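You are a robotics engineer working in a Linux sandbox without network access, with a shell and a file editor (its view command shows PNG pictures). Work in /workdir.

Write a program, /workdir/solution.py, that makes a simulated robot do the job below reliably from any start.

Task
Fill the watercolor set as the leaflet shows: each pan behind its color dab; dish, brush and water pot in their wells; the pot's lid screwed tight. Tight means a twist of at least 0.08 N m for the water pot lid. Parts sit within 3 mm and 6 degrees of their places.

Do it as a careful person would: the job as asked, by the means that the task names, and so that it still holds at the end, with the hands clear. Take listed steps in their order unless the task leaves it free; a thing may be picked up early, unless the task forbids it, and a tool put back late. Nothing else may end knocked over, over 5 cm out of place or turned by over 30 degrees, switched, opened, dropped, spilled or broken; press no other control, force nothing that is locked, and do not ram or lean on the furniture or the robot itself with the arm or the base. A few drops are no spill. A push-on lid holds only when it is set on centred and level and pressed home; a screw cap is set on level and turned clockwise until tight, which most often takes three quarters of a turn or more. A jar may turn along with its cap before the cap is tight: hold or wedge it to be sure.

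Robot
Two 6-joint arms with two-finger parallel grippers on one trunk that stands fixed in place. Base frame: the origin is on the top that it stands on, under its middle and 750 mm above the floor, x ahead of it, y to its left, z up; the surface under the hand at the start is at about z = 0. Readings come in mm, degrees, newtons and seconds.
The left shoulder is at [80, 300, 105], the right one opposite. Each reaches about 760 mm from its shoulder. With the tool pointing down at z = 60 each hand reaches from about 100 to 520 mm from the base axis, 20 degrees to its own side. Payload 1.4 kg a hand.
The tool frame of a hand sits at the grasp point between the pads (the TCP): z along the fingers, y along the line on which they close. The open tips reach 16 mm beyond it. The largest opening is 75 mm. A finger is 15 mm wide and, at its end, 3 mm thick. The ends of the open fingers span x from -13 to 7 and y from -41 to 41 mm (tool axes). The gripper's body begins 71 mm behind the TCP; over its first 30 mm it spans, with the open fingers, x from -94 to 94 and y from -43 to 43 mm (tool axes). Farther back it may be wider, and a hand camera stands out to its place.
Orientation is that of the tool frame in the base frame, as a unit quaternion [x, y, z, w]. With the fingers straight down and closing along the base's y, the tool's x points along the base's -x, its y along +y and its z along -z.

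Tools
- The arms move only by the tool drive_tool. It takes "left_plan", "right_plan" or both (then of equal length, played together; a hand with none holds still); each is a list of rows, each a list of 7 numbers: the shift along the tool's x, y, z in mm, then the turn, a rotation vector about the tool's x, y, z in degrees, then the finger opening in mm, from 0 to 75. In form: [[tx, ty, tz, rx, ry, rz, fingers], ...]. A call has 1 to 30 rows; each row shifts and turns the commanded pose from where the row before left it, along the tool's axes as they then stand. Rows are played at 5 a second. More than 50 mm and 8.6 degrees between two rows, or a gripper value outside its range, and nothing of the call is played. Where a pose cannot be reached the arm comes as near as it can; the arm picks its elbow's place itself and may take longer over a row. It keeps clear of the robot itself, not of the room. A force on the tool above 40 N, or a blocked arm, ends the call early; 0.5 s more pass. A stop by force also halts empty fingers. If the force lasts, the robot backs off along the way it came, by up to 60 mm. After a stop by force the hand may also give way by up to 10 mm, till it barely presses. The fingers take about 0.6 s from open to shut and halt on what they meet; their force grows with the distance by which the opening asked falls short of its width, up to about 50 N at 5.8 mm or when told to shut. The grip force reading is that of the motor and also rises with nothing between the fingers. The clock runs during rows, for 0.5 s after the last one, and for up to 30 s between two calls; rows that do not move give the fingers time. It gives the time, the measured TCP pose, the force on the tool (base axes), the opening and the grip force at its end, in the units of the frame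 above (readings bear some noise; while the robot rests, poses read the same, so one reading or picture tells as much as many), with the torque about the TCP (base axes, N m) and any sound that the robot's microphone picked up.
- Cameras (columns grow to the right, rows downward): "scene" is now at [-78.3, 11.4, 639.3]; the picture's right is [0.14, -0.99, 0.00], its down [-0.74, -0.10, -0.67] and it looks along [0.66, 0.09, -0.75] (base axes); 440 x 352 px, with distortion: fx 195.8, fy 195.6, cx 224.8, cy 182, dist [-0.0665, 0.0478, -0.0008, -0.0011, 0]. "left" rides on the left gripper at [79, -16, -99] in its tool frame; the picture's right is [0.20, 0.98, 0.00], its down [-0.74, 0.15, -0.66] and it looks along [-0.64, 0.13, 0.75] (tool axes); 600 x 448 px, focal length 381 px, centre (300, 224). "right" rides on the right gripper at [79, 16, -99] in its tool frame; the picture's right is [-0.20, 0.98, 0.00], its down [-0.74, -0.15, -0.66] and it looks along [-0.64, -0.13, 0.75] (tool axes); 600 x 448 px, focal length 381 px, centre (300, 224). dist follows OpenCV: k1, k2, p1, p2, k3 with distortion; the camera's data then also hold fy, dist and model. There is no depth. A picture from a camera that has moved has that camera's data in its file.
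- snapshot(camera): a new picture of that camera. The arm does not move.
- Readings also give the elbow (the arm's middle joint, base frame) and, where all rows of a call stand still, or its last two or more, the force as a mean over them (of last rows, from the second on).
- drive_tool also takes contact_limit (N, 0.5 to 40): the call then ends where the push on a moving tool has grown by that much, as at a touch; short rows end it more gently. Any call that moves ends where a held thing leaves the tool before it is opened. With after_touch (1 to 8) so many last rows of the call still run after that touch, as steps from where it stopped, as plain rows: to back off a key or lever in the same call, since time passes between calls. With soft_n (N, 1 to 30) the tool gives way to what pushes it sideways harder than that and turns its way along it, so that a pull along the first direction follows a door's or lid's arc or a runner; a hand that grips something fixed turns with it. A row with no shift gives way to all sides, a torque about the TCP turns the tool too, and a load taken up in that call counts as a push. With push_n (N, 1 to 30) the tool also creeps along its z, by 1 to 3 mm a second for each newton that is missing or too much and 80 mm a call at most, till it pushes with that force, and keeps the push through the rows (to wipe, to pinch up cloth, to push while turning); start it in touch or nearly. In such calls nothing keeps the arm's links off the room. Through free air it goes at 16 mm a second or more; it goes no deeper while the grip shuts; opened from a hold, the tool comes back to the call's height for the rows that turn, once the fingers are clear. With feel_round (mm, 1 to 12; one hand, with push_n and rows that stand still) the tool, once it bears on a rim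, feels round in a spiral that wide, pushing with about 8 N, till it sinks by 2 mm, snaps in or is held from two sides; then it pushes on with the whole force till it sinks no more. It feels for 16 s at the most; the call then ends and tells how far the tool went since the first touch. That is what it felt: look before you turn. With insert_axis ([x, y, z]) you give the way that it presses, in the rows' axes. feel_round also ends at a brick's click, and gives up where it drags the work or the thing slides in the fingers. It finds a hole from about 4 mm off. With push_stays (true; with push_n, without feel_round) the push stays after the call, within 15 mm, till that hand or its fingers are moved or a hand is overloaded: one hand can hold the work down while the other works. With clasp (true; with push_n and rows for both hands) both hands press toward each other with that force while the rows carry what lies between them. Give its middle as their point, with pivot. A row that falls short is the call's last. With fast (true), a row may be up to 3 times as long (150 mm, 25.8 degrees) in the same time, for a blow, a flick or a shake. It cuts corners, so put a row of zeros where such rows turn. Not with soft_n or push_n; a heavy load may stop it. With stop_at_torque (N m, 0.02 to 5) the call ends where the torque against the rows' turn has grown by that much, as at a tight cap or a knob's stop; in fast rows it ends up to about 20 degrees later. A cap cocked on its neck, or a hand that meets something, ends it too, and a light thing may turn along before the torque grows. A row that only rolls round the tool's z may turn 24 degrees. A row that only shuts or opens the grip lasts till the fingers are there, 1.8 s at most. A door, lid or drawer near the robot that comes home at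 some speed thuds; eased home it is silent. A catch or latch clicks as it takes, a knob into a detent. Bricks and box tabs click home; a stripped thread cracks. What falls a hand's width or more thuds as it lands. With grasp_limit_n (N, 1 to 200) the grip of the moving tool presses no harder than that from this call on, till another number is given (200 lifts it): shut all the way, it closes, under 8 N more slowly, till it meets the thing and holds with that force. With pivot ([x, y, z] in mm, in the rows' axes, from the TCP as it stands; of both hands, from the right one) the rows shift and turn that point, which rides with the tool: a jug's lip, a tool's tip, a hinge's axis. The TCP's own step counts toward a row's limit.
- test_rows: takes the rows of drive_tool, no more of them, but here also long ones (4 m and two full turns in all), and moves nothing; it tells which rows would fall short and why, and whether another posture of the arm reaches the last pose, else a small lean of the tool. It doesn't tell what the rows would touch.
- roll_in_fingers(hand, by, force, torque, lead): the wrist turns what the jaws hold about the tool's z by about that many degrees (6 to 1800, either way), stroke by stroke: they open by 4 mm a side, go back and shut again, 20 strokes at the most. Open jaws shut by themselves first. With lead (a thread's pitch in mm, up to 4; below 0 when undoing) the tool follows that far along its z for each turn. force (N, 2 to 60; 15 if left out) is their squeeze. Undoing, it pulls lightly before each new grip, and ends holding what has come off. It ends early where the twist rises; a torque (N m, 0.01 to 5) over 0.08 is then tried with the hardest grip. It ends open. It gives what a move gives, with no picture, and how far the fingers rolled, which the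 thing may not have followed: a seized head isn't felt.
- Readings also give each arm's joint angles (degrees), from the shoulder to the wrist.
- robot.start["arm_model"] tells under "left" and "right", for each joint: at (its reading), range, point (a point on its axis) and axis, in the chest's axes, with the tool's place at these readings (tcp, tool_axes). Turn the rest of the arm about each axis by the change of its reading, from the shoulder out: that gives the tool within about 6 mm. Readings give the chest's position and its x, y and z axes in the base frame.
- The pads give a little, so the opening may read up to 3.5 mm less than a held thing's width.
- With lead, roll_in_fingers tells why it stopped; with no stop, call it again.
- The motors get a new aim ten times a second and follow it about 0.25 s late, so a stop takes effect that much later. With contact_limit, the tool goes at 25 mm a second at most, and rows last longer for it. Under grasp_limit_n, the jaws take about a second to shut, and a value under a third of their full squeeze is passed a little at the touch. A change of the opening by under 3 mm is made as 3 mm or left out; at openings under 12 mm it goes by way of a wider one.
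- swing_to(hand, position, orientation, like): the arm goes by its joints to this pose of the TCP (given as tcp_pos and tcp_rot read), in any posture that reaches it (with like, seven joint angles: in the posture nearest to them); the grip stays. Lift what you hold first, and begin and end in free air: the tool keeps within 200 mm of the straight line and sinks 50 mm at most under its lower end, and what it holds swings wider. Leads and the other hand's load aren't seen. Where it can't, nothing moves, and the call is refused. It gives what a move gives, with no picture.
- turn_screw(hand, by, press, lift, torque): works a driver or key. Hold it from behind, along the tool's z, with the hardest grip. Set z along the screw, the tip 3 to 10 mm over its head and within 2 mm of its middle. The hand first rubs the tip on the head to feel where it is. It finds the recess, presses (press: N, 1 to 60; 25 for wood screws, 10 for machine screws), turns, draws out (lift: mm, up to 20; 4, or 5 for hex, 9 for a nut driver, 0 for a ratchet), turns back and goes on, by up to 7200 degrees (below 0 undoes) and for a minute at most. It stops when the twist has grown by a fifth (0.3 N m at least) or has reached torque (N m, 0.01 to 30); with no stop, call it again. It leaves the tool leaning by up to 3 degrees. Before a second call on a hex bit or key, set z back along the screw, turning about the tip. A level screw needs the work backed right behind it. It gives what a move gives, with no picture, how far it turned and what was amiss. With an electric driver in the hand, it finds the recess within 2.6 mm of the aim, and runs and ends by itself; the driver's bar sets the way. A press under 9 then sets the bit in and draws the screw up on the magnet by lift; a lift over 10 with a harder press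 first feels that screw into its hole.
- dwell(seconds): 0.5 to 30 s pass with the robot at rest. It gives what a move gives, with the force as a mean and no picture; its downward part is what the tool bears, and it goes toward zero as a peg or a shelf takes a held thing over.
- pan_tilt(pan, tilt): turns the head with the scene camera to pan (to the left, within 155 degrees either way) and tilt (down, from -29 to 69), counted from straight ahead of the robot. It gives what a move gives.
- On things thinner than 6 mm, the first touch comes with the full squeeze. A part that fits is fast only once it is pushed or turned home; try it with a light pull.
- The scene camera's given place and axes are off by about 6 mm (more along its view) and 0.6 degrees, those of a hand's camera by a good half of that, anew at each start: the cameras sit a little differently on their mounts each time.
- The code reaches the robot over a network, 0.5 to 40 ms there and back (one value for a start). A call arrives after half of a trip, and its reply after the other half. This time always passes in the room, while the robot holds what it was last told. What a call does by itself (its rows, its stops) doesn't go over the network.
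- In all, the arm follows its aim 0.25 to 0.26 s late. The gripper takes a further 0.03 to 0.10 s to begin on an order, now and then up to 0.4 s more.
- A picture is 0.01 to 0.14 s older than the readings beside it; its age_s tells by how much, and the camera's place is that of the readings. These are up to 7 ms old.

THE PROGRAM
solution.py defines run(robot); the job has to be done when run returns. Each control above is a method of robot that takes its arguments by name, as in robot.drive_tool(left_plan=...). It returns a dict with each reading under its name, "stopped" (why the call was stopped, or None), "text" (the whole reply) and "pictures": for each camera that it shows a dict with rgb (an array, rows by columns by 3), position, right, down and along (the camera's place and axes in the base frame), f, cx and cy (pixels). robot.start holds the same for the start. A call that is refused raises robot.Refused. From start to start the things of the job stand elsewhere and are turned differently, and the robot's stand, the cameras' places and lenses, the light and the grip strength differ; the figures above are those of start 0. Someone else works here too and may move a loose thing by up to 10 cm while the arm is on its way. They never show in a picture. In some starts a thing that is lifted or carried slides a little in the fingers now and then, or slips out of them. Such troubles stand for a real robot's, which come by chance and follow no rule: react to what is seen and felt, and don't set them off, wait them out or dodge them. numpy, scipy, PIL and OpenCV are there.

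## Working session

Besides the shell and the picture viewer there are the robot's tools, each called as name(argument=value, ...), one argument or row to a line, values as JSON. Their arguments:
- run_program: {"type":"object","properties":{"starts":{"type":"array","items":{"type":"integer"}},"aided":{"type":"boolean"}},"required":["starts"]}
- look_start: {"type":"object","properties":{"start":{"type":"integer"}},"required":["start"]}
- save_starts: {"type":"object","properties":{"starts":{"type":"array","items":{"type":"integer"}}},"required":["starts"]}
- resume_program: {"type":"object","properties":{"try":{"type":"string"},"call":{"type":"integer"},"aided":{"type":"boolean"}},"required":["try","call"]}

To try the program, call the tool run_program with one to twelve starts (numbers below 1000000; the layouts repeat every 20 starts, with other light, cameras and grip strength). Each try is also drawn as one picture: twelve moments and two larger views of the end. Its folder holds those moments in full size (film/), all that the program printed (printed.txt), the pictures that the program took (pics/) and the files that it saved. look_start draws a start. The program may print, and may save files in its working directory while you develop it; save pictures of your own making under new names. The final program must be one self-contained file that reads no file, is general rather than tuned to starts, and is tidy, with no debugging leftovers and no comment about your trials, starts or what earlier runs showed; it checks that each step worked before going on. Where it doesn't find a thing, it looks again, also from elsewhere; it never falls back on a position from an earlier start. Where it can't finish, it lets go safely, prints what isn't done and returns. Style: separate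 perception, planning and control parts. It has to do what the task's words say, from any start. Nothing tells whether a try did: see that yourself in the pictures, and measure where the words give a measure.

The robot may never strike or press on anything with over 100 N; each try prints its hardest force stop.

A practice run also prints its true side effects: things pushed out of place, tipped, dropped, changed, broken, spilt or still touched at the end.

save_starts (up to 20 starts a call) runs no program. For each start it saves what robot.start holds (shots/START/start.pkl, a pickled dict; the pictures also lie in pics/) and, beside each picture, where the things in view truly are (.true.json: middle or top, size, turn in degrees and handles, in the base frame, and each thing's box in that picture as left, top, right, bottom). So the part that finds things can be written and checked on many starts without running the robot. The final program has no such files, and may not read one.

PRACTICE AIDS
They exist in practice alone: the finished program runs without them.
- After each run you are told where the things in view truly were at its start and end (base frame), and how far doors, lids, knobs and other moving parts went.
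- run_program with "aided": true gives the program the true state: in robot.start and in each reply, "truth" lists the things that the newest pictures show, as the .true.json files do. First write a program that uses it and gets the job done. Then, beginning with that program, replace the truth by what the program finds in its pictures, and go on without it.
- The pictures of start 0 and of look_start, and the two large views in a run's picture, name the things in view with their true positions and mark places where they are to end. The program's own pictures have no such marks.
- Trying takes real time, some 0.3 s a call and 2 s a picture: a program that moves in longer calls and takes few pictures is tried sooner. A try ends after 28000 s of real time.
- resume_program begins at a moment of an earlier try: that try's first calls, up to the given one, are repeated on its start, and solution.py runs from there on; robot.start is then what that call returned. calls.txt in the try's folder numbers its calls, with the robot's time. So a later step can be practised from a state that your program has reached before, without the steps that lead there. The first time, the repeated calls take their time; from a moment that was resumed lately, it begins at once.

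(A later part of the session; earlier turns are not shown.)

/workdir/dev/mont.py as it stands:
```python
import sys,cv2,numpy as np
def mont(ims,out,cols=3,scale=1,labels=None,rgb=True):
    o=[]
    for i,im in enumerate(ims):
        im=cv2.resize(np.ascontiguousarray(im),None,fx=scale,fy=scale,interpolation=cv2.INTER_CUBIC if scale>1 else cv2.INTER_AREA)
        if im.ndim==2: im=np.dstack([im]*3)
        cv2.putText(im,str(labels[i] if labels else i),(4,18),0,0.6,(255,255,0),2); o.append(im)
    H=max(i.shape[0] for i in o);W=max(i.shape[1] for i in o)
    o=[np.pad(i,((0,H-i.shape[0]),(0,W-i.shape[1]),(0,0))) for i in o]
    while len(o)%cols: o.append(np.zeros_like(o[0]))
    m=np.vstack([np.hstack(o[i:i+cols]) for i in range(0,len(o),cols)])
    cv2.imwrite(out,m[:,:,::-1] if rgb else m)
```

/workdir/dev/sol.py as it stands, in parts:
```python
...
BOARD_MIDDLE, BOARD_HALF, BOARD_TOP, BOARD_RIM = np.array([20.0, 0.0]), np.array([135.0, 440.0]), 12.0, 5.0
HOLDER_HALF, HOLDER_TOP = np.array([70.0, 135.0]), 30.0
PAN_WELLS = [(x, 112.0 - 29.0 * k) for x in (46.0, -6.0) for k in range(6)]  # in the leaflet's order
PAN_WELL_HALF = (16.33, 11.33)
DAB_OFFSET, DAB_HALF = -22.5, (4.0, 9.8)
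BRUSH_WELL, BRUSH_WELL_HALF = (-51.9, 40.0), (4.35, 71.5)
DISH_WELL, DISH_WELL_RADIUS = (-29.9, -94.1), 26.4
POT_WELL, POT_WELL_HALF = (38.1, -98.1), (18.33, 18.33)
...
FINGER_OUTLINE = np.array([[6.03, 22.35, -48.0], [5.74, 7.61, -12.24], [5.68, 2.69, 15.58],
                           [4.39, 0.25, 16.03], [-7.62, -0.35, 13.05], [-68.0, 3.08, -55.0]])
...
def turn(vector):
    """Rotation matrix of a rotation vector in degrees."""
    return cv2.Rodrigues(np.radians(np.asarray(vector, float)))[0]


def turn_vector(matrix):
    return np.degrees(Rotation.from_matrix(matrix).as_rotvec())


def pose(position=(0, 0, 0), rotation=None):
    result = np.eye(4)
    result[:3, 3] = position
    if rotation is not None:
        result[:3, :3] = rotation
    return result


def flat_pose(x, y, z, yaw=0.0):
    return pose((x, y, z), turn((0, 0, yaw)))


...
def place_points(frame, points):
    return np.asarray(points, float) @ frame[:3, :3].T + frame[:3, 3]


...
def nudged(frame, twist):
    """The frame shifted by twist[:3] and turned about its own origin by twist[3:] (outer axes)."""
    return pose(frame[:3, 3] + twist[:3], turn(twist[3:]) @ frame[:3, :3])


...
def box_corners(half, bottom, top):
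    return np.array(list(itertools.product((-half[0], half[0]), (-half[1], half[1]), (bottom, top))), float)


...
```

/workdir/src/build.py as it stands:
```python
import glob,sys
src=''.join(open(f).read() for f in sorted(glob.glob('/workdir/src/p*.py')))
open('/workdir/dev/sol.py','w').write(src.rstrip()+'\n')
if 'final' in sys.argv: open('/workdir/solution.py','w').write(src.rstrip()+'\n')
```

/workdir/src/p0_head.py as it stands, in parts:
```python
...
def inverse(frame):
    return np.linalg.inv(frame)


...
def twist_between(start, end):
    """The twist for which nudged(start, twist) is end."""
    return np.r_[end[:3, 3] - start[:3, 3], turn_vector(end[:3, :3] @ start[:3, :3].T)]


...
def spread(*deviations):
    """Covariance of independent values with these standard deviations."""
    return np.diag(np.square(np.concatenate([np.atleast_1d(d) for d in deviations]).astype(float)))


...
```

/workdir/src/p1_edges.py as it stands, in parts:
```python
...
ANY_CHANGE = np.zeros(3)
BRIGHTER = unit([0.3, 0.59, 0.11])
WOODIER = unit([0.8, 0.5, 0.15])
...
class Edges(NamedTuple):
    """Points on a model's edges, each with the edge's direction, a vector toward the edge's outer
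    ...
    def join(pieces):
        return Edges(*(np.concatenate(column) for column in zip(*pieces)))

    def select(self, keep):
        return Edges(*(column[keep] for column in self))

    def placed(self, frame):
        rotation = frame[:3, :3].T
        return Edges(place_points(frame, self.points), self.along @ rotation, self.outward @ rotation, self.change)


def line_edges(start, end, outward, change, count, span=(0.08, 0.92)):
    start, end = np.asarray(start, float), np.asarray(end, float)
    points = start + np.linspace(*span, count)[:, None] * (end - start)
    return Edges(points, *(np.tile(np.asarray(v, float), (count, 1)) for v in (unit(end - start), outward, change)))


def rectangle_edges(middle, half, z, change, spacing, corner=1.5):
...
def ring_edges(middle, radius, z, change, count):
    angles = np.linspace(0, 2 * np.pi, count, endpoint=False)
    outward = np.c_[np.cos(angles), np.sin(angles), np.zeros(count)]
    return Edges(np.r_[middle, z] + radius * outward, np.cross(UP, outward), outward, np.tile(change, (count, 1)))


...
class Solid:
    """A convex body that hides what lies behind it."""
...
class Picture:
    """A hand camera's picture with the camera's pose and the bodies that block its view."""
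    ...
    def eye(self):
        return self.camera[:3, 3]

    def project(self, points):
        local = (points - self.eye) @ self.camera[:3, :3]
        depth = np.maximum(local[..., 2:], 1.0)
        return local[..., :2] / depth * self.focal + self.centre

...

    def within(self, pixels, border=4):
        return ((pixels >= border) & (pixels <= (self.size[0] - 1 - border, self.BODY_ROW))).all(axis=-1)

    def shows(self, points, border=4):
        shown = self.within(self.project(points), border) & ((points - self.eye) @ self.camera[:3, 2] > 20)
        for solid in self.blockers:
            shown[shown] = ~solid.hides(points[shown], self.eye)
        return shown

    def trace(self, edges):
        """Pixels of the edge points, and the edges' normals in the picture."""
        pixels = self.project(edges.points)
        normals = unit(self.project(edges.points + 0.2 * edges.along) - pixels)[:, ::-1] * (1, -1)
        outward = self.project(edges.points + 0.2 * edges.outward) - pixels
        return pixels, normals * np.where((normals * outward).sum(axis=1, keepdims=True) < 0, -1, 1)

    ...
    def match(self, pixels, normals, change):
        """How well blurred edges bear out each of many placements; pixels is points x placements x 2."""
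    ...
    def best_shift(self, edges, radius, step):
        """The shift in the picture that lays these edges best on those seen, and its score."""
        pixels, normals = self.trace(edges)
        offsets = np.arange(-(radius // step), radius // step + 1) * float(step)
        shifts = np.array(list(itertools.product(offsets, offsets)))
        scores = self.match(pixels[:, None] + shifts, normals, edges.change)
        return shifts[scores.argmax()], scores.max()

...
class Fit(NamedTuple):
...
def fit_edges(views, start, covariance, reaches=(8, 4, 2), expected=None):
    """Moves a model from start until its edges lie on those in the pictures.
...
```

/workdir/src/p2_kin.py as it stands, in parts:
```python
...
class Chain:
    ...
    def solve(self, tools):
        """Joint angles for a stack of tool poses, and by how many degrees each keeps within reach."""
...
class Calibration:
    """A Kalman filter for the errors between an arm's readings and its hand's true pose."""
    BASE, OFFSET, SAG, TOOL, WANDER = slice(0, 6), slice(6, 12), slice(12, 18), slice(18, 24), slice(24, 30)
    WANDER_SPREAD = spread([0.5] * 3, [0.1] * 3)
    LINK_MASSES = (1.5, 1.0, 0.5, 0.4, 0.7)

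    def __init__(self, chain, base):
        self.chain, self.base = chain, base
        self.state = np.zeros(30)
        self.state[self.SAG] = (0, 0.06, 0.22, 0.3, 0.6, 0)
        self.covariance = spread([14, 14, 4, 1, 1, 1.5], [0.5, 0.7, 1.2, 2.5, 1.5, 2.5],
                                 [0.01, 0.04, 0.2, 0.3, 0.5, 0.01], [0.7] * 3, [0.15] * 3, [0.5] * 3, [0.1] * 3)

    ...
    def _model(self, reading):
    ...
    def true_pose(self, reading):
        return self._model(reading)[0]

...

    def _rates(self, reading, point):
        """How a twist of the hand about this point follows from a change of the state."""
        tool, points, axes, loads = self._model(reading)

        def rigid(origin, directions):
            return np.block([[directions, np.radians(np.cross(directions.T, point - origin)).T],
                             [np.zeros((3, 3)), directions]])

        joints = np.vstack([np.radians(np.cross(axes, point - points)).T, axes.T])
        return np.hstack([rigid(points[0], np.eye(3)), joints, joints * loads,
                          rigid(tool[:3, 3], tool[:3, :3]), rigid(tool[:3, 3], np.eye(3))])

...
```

View /workdir/v/a.png

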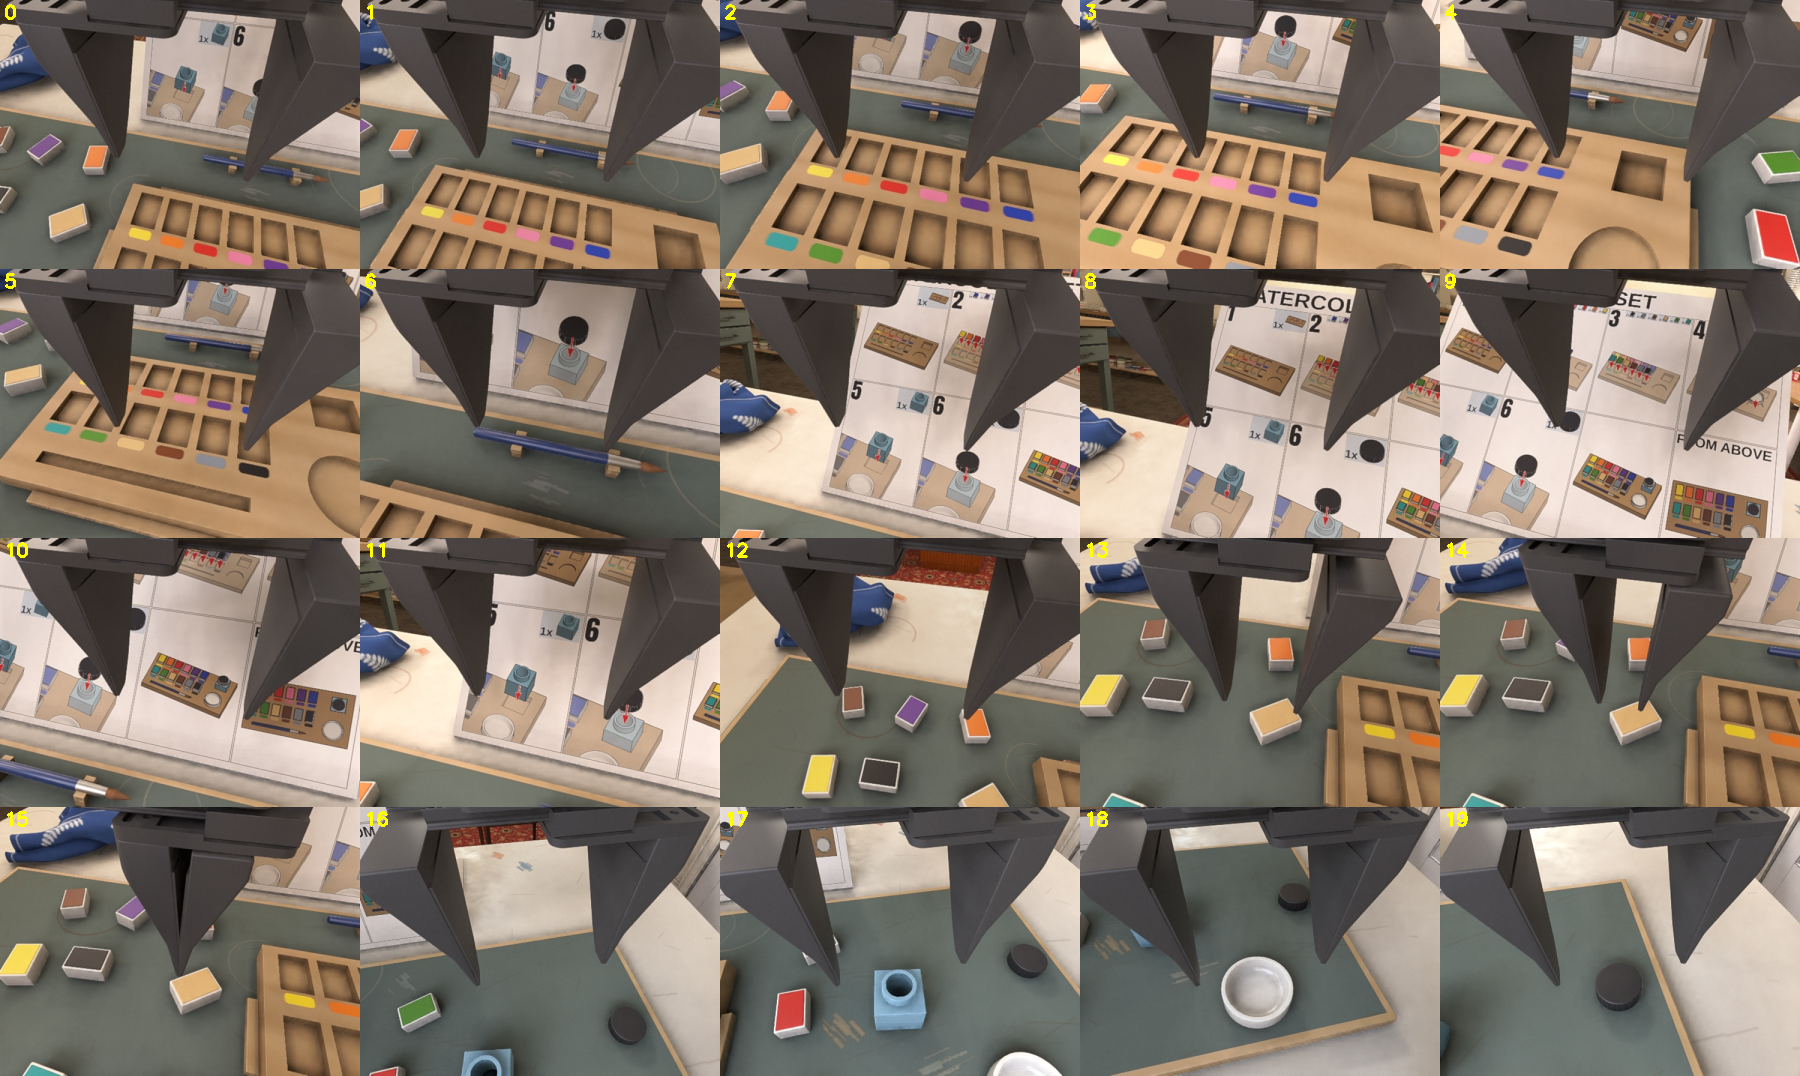

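```bash
cd /workdir/dev; python3 -c "
import pickle,numpy as np
from mont import mont
L=pickle.load(open('../runs/003_start0/log.pkl','rb'))
ims=[]
for l in L:
    for k,p in l['pictures'].items():
        if k!='scene': ims.append(p['rgb'][::-1,::-1])
def c(i,x,y,w=150,h=150): return ims[i][y-h//2:y+h//2,x-w//2:x+w//2]
mont([c(17,298,318),c(18,296,310),c(19,298,298),c(15,325,305),c(17,120,345),c(13,150,262),c(6,470,325),c(10,150,373)],'../v/a.png',cols=4,scale=3)
"
```

```text
(no output)
```

View /workdir/v/a.png

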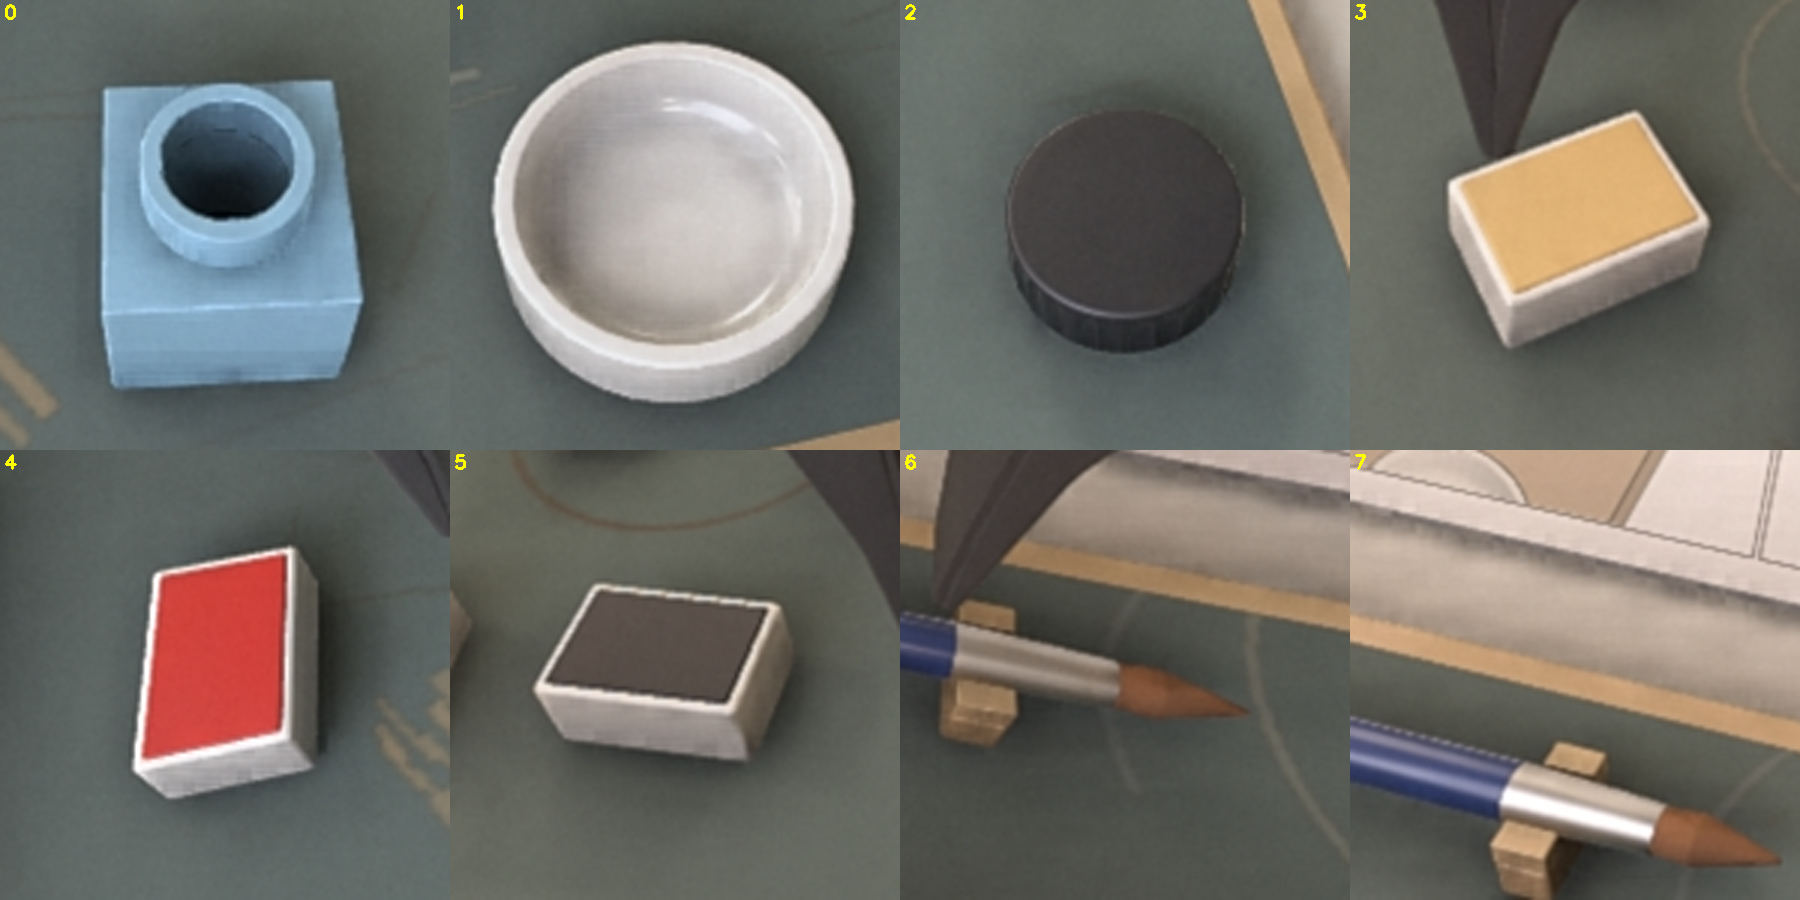

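```bash
cd /workdir; python3 - <<'E'
import re
s=open('src/p2_kin.py').read()
i=s.index('    def _rates(')
s=s[:i]+'''    def _rates(self, reading):
        """How a twist of the hand about the set frame's origin follows from a change of the state."""
        tool, points, axes, loads = self._model(reading)

        def rigid(origin, directions):
            return np.block([[directions, np.radians(np.cross(origin, directions.T)).T],
                             [np.zeros((3, 3)), directions]])

        joints = np.vstack([np.radians(np.cross(points, axes)).T, axes.T])
        return np.hstack([rigid(points[0], np.eye(3)), joints, joints * loads,
                          rigid(tool[:3, 3], tool[:3, :3]), rigid(tool[:3, 3], np.eye(3))])

    def doubt(self, reading):
        """Covariance of the hand's pose, as a twist about the set frame's origin."""
        rates = self._rates(reading)
        return rates @ (self.covariance + self.JITTER) @ rates.T

    def moved(self, distance):
        """Lets the small errors that the model does not explain drift with the way travelled."""
        keep = np.ones(30)
        keep[self.WANDER] = np.exp(-distance / 80)
        self.state *= keep
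        self.covariance *= np.outer(keep, keep)
        self.covariance[self.WANDER, self.WANDER] += (1 - keep[-1] ** 2) * self.WANDER_SPREAD

    def learn(self, reading, found, information):
        """Takes in the tool pose that an edge fit found, beginning at the predicted pose and its doubt."""
        def miss():
            return twist_between(np.eye(4), found @ inverse(self.true_pose(reading)))

        before, pull = self.state, np.linalg.solve(self.doubt(reading), miss())
        for _ in range(3):
            rates = self._rates(reading)
            gain = self.covariance @ rates.T @ np.linalg.inv(np.eye(6) + information @ self.doubt(reading))
            self.state = before + gain @ (information @ (miss() + rates @ (self.state - before)) + pull)
        self.covariance -= gain @ information @ rates @ self.covariance
        self.covariance = (self.covariance + self.covariance.T) / 2

'''
s=s.replace('''    LINK_MASSES''','''    JITTER = spread([0] * 24, [0.15] * 3, [0.05] * 3)
    LINK_MASSES''',1)
open('src/p2_kin.py','w').write(s)
E
cd dev; python3 - <<'E'
import pickle,numpy as np
from scipy.spatial.transform import Rotation as Rot
np.set_printoptions(precision=3,suppress=True,linewidth=150)
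D=pickle.load(open('../runs/004_start13/log.pkl','rb'))
print(D['start'].keys(), D['start']['left_tcp_pos'],D['start']['left_tcp_rot'], D['H'], {k:v for k,v in D['start']['pictures']['scene'].items() if k!='rgb'})
M=[]
for l in D['log'][:42]:
    p=l['pic'];Rc=np.array([p['right'],p['down'],p['along']]).T
    M.append(np.r_[l['R'].T@(np.array(p['position'])-l['p']),np.degrees(Rot.from_matrix(l['R'].T@Rc).as_rotvec())])
M=np.array(M);print(M.mean(0),M.std(0)); print([l['gap'] for l in D['log'][:7]]); print({k:v for k,v in p.items() if k!='rgb'})
E
cat ../runs/004_start13/solution.py
```

```text
dict_keys(['stopped', 'text', 't', 'left_tcp_pos', 'left_tcp_rot', 'left_wrist_force', 'left_ft_torque', 'left_finger_gap', 'left_grasp_force', 'left_joint angles', 'left_elbow', 'right_tcp_pos', 'right_tcp_rot', 'right_wrist_force', 'right_ft_torque', 'right_finger_gap', 'right_grasp_force', 'right_joint angles', 'right_elbow', 'chest position', 'chest axes', 'head pan, tilt', 'truth', 'pictures', 'arm_model']) [398.2, 297.6, 130.8] [-0.001, 1.0, -0.002, -0.001] [285. -80.  30.] {'position': array([-88.9, -23.6, 629.1]), 'right': array([-0.315, -0.949,  0.   ]), 'down': array([-0.782,  0.26 , -0.566]), 'along': array([ 0.537, -0.178, -0.824]), 'f': 176.2, 'cx': 224.8, 'cy': 182.0, 'fy': 176.1, 'dist': array([-0.067,  0.048, -0.001, -0.001,  0.   ]), 'model': 'radial', 'age_s': 0.043}
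[  79.258  -15.652 -100.35   -34.377  -28.075   74.662] [0.492 0.518 0.243 0.087 0.056 0.053]
[75.1, 59.9, 45.0, 30.1, 14.9, 0.0, 75.1]
{'position': array([284.3,  22.7, 174.6]), 'right': array([ 0.966,  0.23 , -0.12 ]), 'down': array([ 0.244, -0.648,  0.721]), 'along': array([ 0.088, -0.726, -0.682]), 'f': 381.0, 'cx': 300.0, 'cy': 224.0, 'age_s': 0.018}
import sys; sys.path.insert(0,'/workdir/dev')
import os,time,io,contextlib
from base import *
def run(robot):
    L=Arm(robot,'left'); R=Arm(robot,'right'); log=[]
    b=[t for t in robot.start['truth'] if 'brush' in t['name']][0]['centre']; H=np.array([b[0]-124,b[1],30.])
    rng=np.random.default_rng(1)
    def snap(A):
        r=robot.snapshot(camera=A.hand); log.append(dict(hand=A.hand,pic=r['pictures'][A.hand],p=A.p,R=A.R,q=A.q,gap=A.gap,cp=A.cp,cR=A.cR,truth=r['truth']))
    for A,sg in ((L,1),(R,-1)):
      with contextlib.redirect_stdout(io.StringIO()):
        for g in (75,60,45,30,15,0):
            A.go([390,sg*300,110],tool_rot(0,10),g,still=3); snap(A)
        A.open=75
        n=0
        while n<36:
            yaw=rng.uniform(-30,30) if n%3==0 else rng.uniform(-100,20)*sg
            Rt=tool_rot(yaw,rng.uniform(-5,25),rng.uniform(-8,8))
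            aim=H+[rng.uniform(-40,40),rng.uniform(-100,100),0]
            h=rng.uniform(45,100)
            p=aim-Rt[:,2]*h+Rt[:,0]*-10
            q,e,a=A.kin.ik(p,Rt,margin=4)
            if e>0.2 or a>0.1: continue
            A.go(p,Rt); snap(A); n+=1
        A.go([300,sg*300,130],tool_rot(0,0))
    pickle.dump(dict(log=log,start=robot.start,H=H),open('log.pkl','wb'))
```

```bash
cd /workdir/dev; python3 - <<'E'
import pickle,numpy as np
from scipy.spatial.transform import Rotation as Rot
np.set_printoptions(precision=2,suppress=True,linewidth=170)
for run in ('004_start13','004_start0'):
  D=pickle.load(open(f'../runs/{run}/log.pkl','rb'))
  M=[];E=[]
  for i,l in enumerate(D['log'][:42]):
    p=l['pic'];Rc=np.array([p['right'],p['down'],p['along']]).T
    M.append(np.r_[l['R'].T@(np.array(p['position'])-l['p']),np.degrees(Rot.from_matrix(l['R'].T@Rc).as_rotvec())])
    E.append(np.r_[l['R'].T@(l['cp']-l['p']), l['R'].T@(l['p']-D['log'][i-1]['p'])])
  M=np.array(M);M-=np.median(M,0)
  for m,e in list(zip(M,E))[:22]: print(m,e)
  print()
E
```

```text
[ 0.08  0.04 -0.06 -0.   -0.08  0.01] [ -0.36   0.7    0.27 -88.91 340.62  -8.85]
[-0.22  0.14 -0.01  0.   -0.05 -0.03] [-0.3   0.1   0.05 -0.07  0.6   0.21]
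[-0.22  0.24 -0.01  0.01 -0.07 -0.01] [-0.3   0.3   0.05  0.   -0.2  -0.  ]
[-0.2   0.24  0.09  0.01 -0.08  0.  ] [-0.28  0.4   0.15 -0.02 -0.1  -0.1 ]
[-0.42  0.14 -0.16  0.07  0.    0.04] [-0.18 -0.    0.13 -0.1   0.4   0.02]
[-0.4   0.24 -0.07  0.07 -0.01  0.04] [-0.16  0.1   0.23 -0.02 -0.1  -0.1 ]
[-0.5   0.25  0.35  0.05 -0.02 -0.06] [  -0.51    1.66    0.39   90.6  -411.81   17.26]
[ 0.13  0.33  0.25  0.04 -0.1  -0.08] [  0.37   0.68  -1.31  53.47  81.31 -13.26]
[ 0.4  -0.64 -0.16 -0.15  0.03  0.05] [  -0.68   -0.19   -0.65 -101.74  -25.67   44.32]
[ 0.11 -0.21 -0.46  0.03  0.06 -0.08] [ -0.75   1.6   -1.02  68.67  64.04 -39.58]
[ 0.39 -0.98 -0.15 -0.15  0.09 -0.01] [ -1.19   0.57  -0.2  -73.52  45.42  33.41]
[-0.27  0.25  0.4  -0.03  0.02  0.1 ] [ -0.65  -0.16  -1.73  45.17  79.78 -12.15]
[-0.79  0.13  0.54  0.02  0.04  0.04] [-1.29 -0.55 -0.81  0.8   9.69 42.07]
[ 0.73 -0.73 -0.1  -0.16  0.06  0.1 ] [ -0.25   0.59   0.4  -14.96  49.99 -12.44]
[-0.44  0.23  0.35  0.02  0.   -0.04] [ -0.79  -0.49  -0.11  40.51 -31.65   1.04]
[-0.6   0.12 -0.02  0.11  0.06  0.03] [  0.07  -0.41  -0.81 -27.56  28.42 -14.15]
[ 0.2  -0.13  0.13  0.03 -0.02  0.  ] [ -1.7   -0.08  -0.18   5.43 -53.7    0.38]
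[-0.03 -0.18 -0.04 -0.06 -0.03  0.09] [ -0.4   -0.91   0.71 -36.5  -31.67  21.14]
[-0.23 -0.03  0.17 -0.02 -0.02 -0.06] [ -0.98  -0.91  -0.5  -11.07  59.84   0.83]
[ 0.35  0.01  0.21 -0.05 -0.04 -0.02] [ -0.4   -1.09  -0.    17.62 -38.33 -49.89]
[ 0.28 -1.13 -0.21 -0.14  0.13  0.  ] [-0.12  0.63  0.36 62.29 23.07  7.68]
[ 0.03  0.1  -0.26  0.07 -0.02 -0.1 ] [ -0.05  -0.39  -0.01 -12.14  60.35  -2.5 ]

[ 0.22 -0.13 -0.13 -0.03  0.07  0.01] [ -0.19  -0.5   -1.08 -72.28 270.75  22.83]
[ 0.19  0.22 -0.12  0.    0.03  0.11] [-0.32 -1.1  -1.26  0.13  0.6   0.18]
[ 0.17  0.22 -0.03 -0.04  0.1  -0.02] [-0.23 -1.1  -1.28 -0.1   0.    0.02]
[ 0.07  0.3  -0.05  0.04  0.03 -0.07] [-0.23 -1.1  -1.28  0.    0.    0.  ]
[ 0.07  0.4  -0.05  0.04  0.03 -0.06] [-0.23 -1.   -1.28 -0.   -0.1  -0.  ]
[ 0.07  0.3  -0.05  0.04  0.02 -0.05] [-0.23 -1.   -1.28  0.    0.    0.  ]
[ 0.   -0.26 -0.18  0.08 -0.04 -0.01] [  -0.19    1.9     1.87   87.54 -214.24   -4.85]
[ 0.5   0.04 -0.02  0.02 -0.03 -0.11] [ -1.59   1.89  -0.22  55.35  80.2  -12.65]
[-0.93 -0.24  0.07  0.05 -0.05  0.01] [   0.24    1.04   -0.18 -102.5   -24.31   44.32]
[-0.11 -0.25 -0.01 -0.08  0.    0.07] [ -0.31   1.55   0.75  21.6   46.39 -31.04]
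[ 0.19 -0.17 -0.36 -0.1   0.07  0.03] [ -0.72   0.03   1.84  35.18 -54.14  -9.88]
[-0.42 -0.06 -0.26  0.11 -0.   -0.05] [  0.86  -0.57   0.    -0.18 109.67   7.99]
[-0.37 -0.07  0.1   0.11 -0.01  0.03] [ -1.8   -0.02  -0.1   74.47 -15.7  -10.25]
[-0.15 -0.33 -0.46  0.04  0.    0.08] [  0.68  -0.05  -1.16 -59.24 -15.4    8.27]
[-0.99  0.38  0.32  0.05 -0.11 -0.01] [ -1.42  -0.5    1.09 -32.72   8.37   9.26]
[-0.06 -0.09 -0.01 -0.03 -0.1  -0.03] [  0.74   0.38  -0.22  10.45 103.96  28.81]
[-0.89  0.03 -0.    0.03 -0.1   0.04] [ -1.45   0.65  -1.02  -2.84 -22.61  10.22]
[-1.04 -0.24  0.08 -0.01 -0.06  0.01] [  -3.06    0.15    2.7  -112.4   -23.96   10.77]
[ 0.28  0.22  0.06  0.02  0.05 -0.  ] [  0.79   1.34   0.43  21.52 110.54 -23.37]
[-0.03  0.27  0.    0.03 -0.01 -0.01] [ 0.36 -0.1   0.39  8.51 19.2  40.27]
[ 0.49 -0.1   0.05 -0.06 -0.02 -0.02] [  0.34  -0.62  -0.87 -18.71 -80.5  -12.36]
[ 0.19 -0.19  0.17 -0.01  0.1  -0.08] [ 0.4  -0.31 -0.89 19.21 -9.94 -6.44]
```

```bash
cd /workdir; cat > src/p3_marks.py <<'E'

# ======================================================================================
# Perception: the holder, the board and the fingers as landmarks
# ======================================================================================

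def holder_edges():
    pieces = [rectangle_edges((0, 0), HOLDER_HALF, HOLDER_TOP, -WOODIER, 9),
              rectangle_edges(BRUSH_WELL, BRUSH_WELL_HALF, HOLDER_TOP, WOODIER, 8),
              rectangle_edges(POT_WELL, POT_WELL_HALF, HOLDER_TOP, WOODIER, 5),
              ring_edges(DISH_WELL, DISH_WELL_RADIUS, HOLDER_TOP, WOODIER, 30)]
    for x, y in PAN_WELLS:
        pieces.append(rectangle_edges((x, y), PAN_WELL_HALF, HOLDER_TOP, WOODIER, 8, corner=3))
        pieces.append(rectangle_edges((x + DAB_OFFSET, y), DAB_HALF, HOLDER_TOP, ANY_CHANGE, 9, corner=3.2))
    return Edges.join(pieces)


LANDMARKS = Edges.join([holder_edges(), rectangle_edges(BOARD_MIDDLE, BOARD_HALF - BOARD_RIM, BOARD_TOP, WOODIER, 9)])
HOLDER_SOLID = Solid(box_corners(HOLDER_HALF, 0, HOLDER_TOP), -0.5)


def find_holder(data):
    """The set frame in the base frame as the head camera shows it, or None: wood amid the board's green."""
    cell, xs, ys = 4, np.arange(-60.0, 760, 4), np.arange(-720.0, 720, 4)
    ground = np.stack([*np.meshgrid(xs, ys, indexing="ij"), np.full((len(xs), len(ys)), HOLDER_TOP - 5)], axis=-1)
    local = (ground - data["position"]) @ np.array([data["right"], data["down"], data["along"]]).T
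    lens = np.array([[data["f"], 0, data["cx"]], [0, data.get("fy", data["f"]), data["cy"]], [0, 0, 1]])
    pixels = cv2.projectPoints(local.reshape(-1, 3), np.zeros(3), np.zeros(3), lens, data.get("dist"))[0]
    pixels = np.where(local[..., 2:] > 100, pixels.reshape(*ground.shape[:2], 2), -1).astype(np.float32)
    red, green, blue = np.log(cv2.remap(data["rgb"], pixels, None, cv2.INTER_LINEAR) + 8.0).transpose(2, 0, 1)
    wood = np.clip((red - blue - 0.2) / 0.2, 0, 1) * np.clip((red - green - 0.05) / 0.1, 0, 1)
    cloth = np.clip((green - red + 0.06) / 0.06, 0, 1) * (green > 3.3) * (green < 5.1)

    best = (0.0, None)
    window = np.stack(np.meshgrid(*[np.arange(-50, 51) * cell] * 2, indexing="ij"), axis=-1)
    for yaw in range(-30, 31, 3):
        beyond = np.abs(window @ turn((0, 0, yaw))[:2, :2]) - HOLDER_HALF
        inside, around = beyond.max(axis=-1) < 0, (beyond.max(axis=-1) > 8) & (beyond.max(axis=-1) < 36)
        score = (cv2.filter2D(wood - cloth, -1, inside / inside.sum(), borderType=cv2.BORDER_CONSTANT)
                 .clip(0) * cv2.filter2D(cloth - wood, -1, around / around.sum(), borderType=cv2.BORDER_CONSTANT))
        i, j = np.unravel_index(score.argmax(), score.shape)
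        if score[i, j] > best[0]:
            best = (score[i, j], flat_pose(xs[i], ys[j], 0, yaw))
    return best[1] if best[0] > 0.1 else None


def finger_edges(gap, eye):
    counts, spans = (10, 12, 2, 4, 16), ((0.25, 0.92), (0.08, 0.95), (0.35, 0.65), (0.25, 0.85), (0.04, 0.6))
    outwards = ((0, 1, 0), (0, 1, 0), (0, 0, 1), (0, -1, 0), (0, -1, 0))
    pieces = []
    for side in (1, -1):
        outline = (FINGER_OUTLINE + (0, gap / 2, 0)) * (1, side, 1)
        shown = 5 if gap / 2 - side * eye[1] > 6 else 3
        pieces += [line_edges(outline[i], outline[i + 1], np.multiply(outwards[i], (1, side, 1)), BRIGHTER,
                              counts[i], spans[i]) for i in range(shown)]
    return Edges.join(pieces)


def find_mount(shots, nominal):
    """The camera's pose in the frame of the fingers, from pairs of picture data and finger opening."""
    views = [(Picture(data, nominal), lambda eye, gap=gap: finger_edges(gap, eye)) for data, gap in shots]
    shifts = np.array(list(itertools.product(np.arange(-9, 9.1, 1.5), repeat=3)))
    scores = 0
    for picture, model in views:
        edges = model(picture.eye)
        pixels = picture.project(edges.points[:, None] + shifts)
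        scores = scores + picture.match(pixels, picture.trace(edges)[1], edges.change)
    fit = fit_edges(views, pose(shifts[scores.argmax()]), spread([3] * 3, [0.25] * 3), expected=np.eye(4))
    return inverse(fit.pose) @ nominal, fit.support


def locate(picture, doubt):
    """Fits the landmarks to a picture whose camera pose is this doubtful; the fit's pose is the set's."""
    views = [(picture, lambda eye: LANDMARKS)]
    edges = LANDMARKS.select(picture.shows(LANDMARKS.points))
    if len(edges.points) < 15:
        return Fit(np.eye(4), np.zeros((6, 6)), 0.0, 0)
    middle = edges.points.mean(axis=0)
    swings = [picture.project(place_points(nudged(np.eye(4), twist), middle)) - picture.project(middle)
              for twist in np.linalg.cholesky(doubt).T]
    radius = 3 * np.linalg.norm(swings, axis=0).max()
    if radius < 10:
        return fit_edges(views, np.eye(4), doubt)
    fits = []
    for roll in (0,) if radius < 30 else (0, -4, 4, -8, 8):
        start = picture.turned_about_eye(picture.camera[:3, 2] * roll)
        shift = picture.best_shift(edges.placed(start), min(radius, 100), 3)[0]
        start = picture.turned_about_eye(np.degrees(picture.camera[:3, :2] @ (-shift[1], shift[0]))
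                                         / picture.focal) @ start
        fits.append(fit_edges(views, start, doubt, (12, 8, 4, 2), np.eye(4)))
    return max(fits, key=lambda fit: fit.support)

E
python3 - <<'E'
s=open('/workdir/src/p1_edges.py').read()
s=s.replace('''    def within(self''','''    def turned_about_eye(self, vector):
        return pose(self.eye, turn(vector)) @ pose(-self.eye)

    def within(self''',1)
open('/workdir/src/p1_edges.py','w').write(s)
E
python3 src/build.py; cd dev; cat > t_cal.py <<'E'
from sol import *
import pickle,time,sys
np.set_printoptions(precision=2,suppress=True,linewidth=170)
def camof(p): return pose(p['position'],np.array([p['right'],p['down'],p['along']]).T)
def ortho(T): return pose(T[:3,3],Rotation.from_matrix(T[:3,:3]).as_matrix())
if __name__=='__main__':
  for s in range(20):
    d=pickle.load(open(f'../shots/{s}/start.pkl','rb'));t=time.time()
    H=find_holder(d['pictures']['scene'])
    import json;T=[x for x in json.load(open(f'../shots/{s}/pics/000_scene.true.json'))['things'] if 'holder' in x['name']][0]
    o=[]
    for h in ('left','right'):
        rd=pose(d[h+'_tcp_pos'],Rotation.from_quat(d[h+'_tcp_rot']).as_matrix());nom=ortho(inverse(rd)@camof(d['pictures'][h]))
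        m,sup=find_mount([(d['pictures'][h],75.)],nom);o.append((twist_between(nom,m),round(sup,2)))
    print(s,None if H is None else (H[:2,3]-T['centre'][:2],turn_vector(H[:3,:3])[2].round()),*o,round(time.time()-t,2))
E
python3 t_cal.py
```

```text
0 (array([-9.,  8.]), np.float64(0.0)) (array([-2.73,  2.99, -0.54,  0.6 ,  0.05, -0.09]), 0.91) (array([-0.17,  2.  , -4.57,  0.04,  0.19,  0.01]), 0.92) 0.25
1 (array([-9.,  0.]), np.float64(0.0)) (array([ 3.57,  1.  , -6.07, -0.1 , -0.22,  0.05]), 0.95) (array([-1.03, -0.18,  3.45, -0.08,  0.49,  0.11]), 0.89) 0.22Traceback (most recent call last):
  File "/workdir/dev/t_cal.py", line 10, in <module>
    import json;T=[x for x in json.load(open(f'../shots/{s}/pics/000_scene.true.json'))['things'] if 'holder' in x['name']][0]
                  ~~~~~~~~~~~~~~~~~~~~~~~~~~~~~~~~~~~~~~~~~~~~~~~~~~~~~~~~~~~~~~~~~~~~~~~~~~~~~~~~~~~~~~~~~~~~~~~~~~~~~~~~~^^^
IndexError: list index out of range
```

```bash
cd /workdir/dev; python3 - <<'E'
s=open('t_cal.py').read()
s=s.replace("""import json;T=[x for x in json.load(open(f'../shots/{s}/pics/000_scene.true.json'))['things'] if 'holder' in x['name']][0]""","T=dict(centre=holder_of(s))")
s=s.replace("if __name__","""import json,glob
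def holder_of(s):
    for f in glob.glob(f'/workdir/shots/{s%20}/pics/*.true.json'):
        for x in json.load(open(f))['things']:
            if 'holder' in x['name']: return np.array(x['centre'][:2])
            if 'board' in x['name']: return np.array(x['centre'][:2])-(20,0)
if __name__""")
open('t_cal.py','w').write(s)
E
python3 t_cal.py | sed 's/array//g;s/np.float64//g'
```

```text
0 (([-9.,  8.]), (0.0)) (([-2.73,  2.99, -0.54,  0.6 ,  0.05, -0.09]), 0.91) (([-0.17,  2.  , -4.57,  0.04,  0.19,  0.01]), 0.92) 0.22
1 (([-9.,  0.]), (0.0)) (([ 3.57,  1.  , -6.07, -0.1 , -0.22,  0.05]), 0.95) (([-1.03, -0.18,  3.45, -0.08,  0.49,  0.11]), 0.89) 0.21Traceback (most recent call last):
  File "/workdir/dev/t_cal.py", line 21, in <module>
    print(s,None if H is None else (H[:2,3]-T['centre'][:2],turn_vector(H[:3,:3])[2].round()),*o,round(time.time()-t,2))
                                            ~~~~~~~~~~~^^^^
TypeError: 'NoneType' object is not subscriptable
```

```bash
cd /workdir/dev; ls ../shots/2/pics; python3 - <<'E'
import json,glob,pickle
from mont import mont
for s in range(20):
    n=[x['name'] for f in glob.glob(f'/workdir/shots/{s}/pics/*.true.json') for x in json.load(open(f))['things']]
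    print(s,len(n),set(n))
mont([pickle.load(open(f'../shots/{s}/start.pkl','rb'))['pictures']['scene']['rgb'][80:330] for s in range(20)],'../v/a.png',cols=4)
E
```

```text
000_left.json
000_left.png
000_left.true.json
000_right.json
000_right.png
000_right.true.json
000_scene.json
000_scene.png
000_scene.true.json
0 48 {'square water pot', 'large watercolor pan', 'watercolor board', 'wooden pan holder', 'short wash brush', 'water pot lid', 'small mixing dish'}
1 48 {'square water pot', 'large watercolor pan', 'watercolor board', 'wooden pan holder', 'short wash brush', 'water pot lid', 'small mixing dish'}
2 48 {'square water pot', 'large watercolor pan', 'short wash brush', 'water pot lid', 'small mixing dish'}
3 48 {'square water pot', 'large watercolor pan', 'watercolor board', 'wooden pan holder', 'short wash brush', 'water pot lid', 'small mixing dish'}
4 48 {'square water pot', 'large watercolor pan', 'watercolor board', 'short wash brush', 'water pot lid', 'small mixing dish', 'watercolor set leaflet'}
5 48 {'square water pot', 'large watercolor pan', 'watercolor board', 'short wash brush', 'water pot lid', 'small mixing dish'}
6 48 {'square water pot', 'large watercolor pan', 'watercolor board', 'short wash brush', 'water pot lid', 'small mixing dish', 'watercolor set leaflet'}
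7 48 {'square water pot', 'large watercolor pan', 'short wash brush', 'water pot lid', 'small mixing dish'}
8 48 {'square water pot', 'large watercolor pan', 'watercolor board', 'wooden pan holder', 'short wash brush', 'water pot lid', 'small mixing dish'}
9 48 {'square water pot', 'large watercolor pan', 'watercolor board', 'wooden pan holder', 'short wash brush', 'water pot lid', 'small mixing dish'}
10 48 {'square water pot', 'large watercolor pan', 'watercolor board', 'short wash brush', 'water pot lid', 'small mixing dish', 'watercolor set leaflet'}
11 48 {'square water pot', 'large watercolor pan', 'watercolor board', 'wooden pan holder', 'short wash brush', 'water pot lid', 'small mixing dish'}
12 48 {'square water pot', 'large watercolor pan', 'short wash brush', 'water pot lid', 'small mixing dish'}
13 48 {'square water pot', 'napkin', 'large watercolor pan', 'short wash brush', 'small mixing dish'}
14 48 {'square water pot', 'large watercolor pan', 'watercolor board', 'wooden pan holder', 'short wash brush', 'water pot lid', 'small mixing dish', 'watercolor set leaflet'}
15 48 {'square water pot', 'large watercolor pan', 'short wash brush', 'water pot lid', 'small mixing dish'}
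16 48 {'square water pot', 'large watercolor pan', 'watercolor board', 'wooden pan holder', 'short wash brush', 'water pot lid', 'small mixing dish'}
17 48 {'square water pot', 'large watercolor pan', 'watercolor board', 'wooden pan holder', 'short wash brush', 'water pot lid', 'small mixing dish', 'watercolor set leaflet'}
18 48 {'square water pot', 'large watercolor pan', 'watercolor board', 'short wash brush', 'water pot lid', 'small mixing dish', 'watercolor set leaflet'}
19 48 {'square water pot', 'large watercolor pan', 'napkin', 'watercolor board', 'wooden pan holder', 'short wash brush', 'water pot lid', 'small mixing dish', 'watercolor set leaflet'}
```

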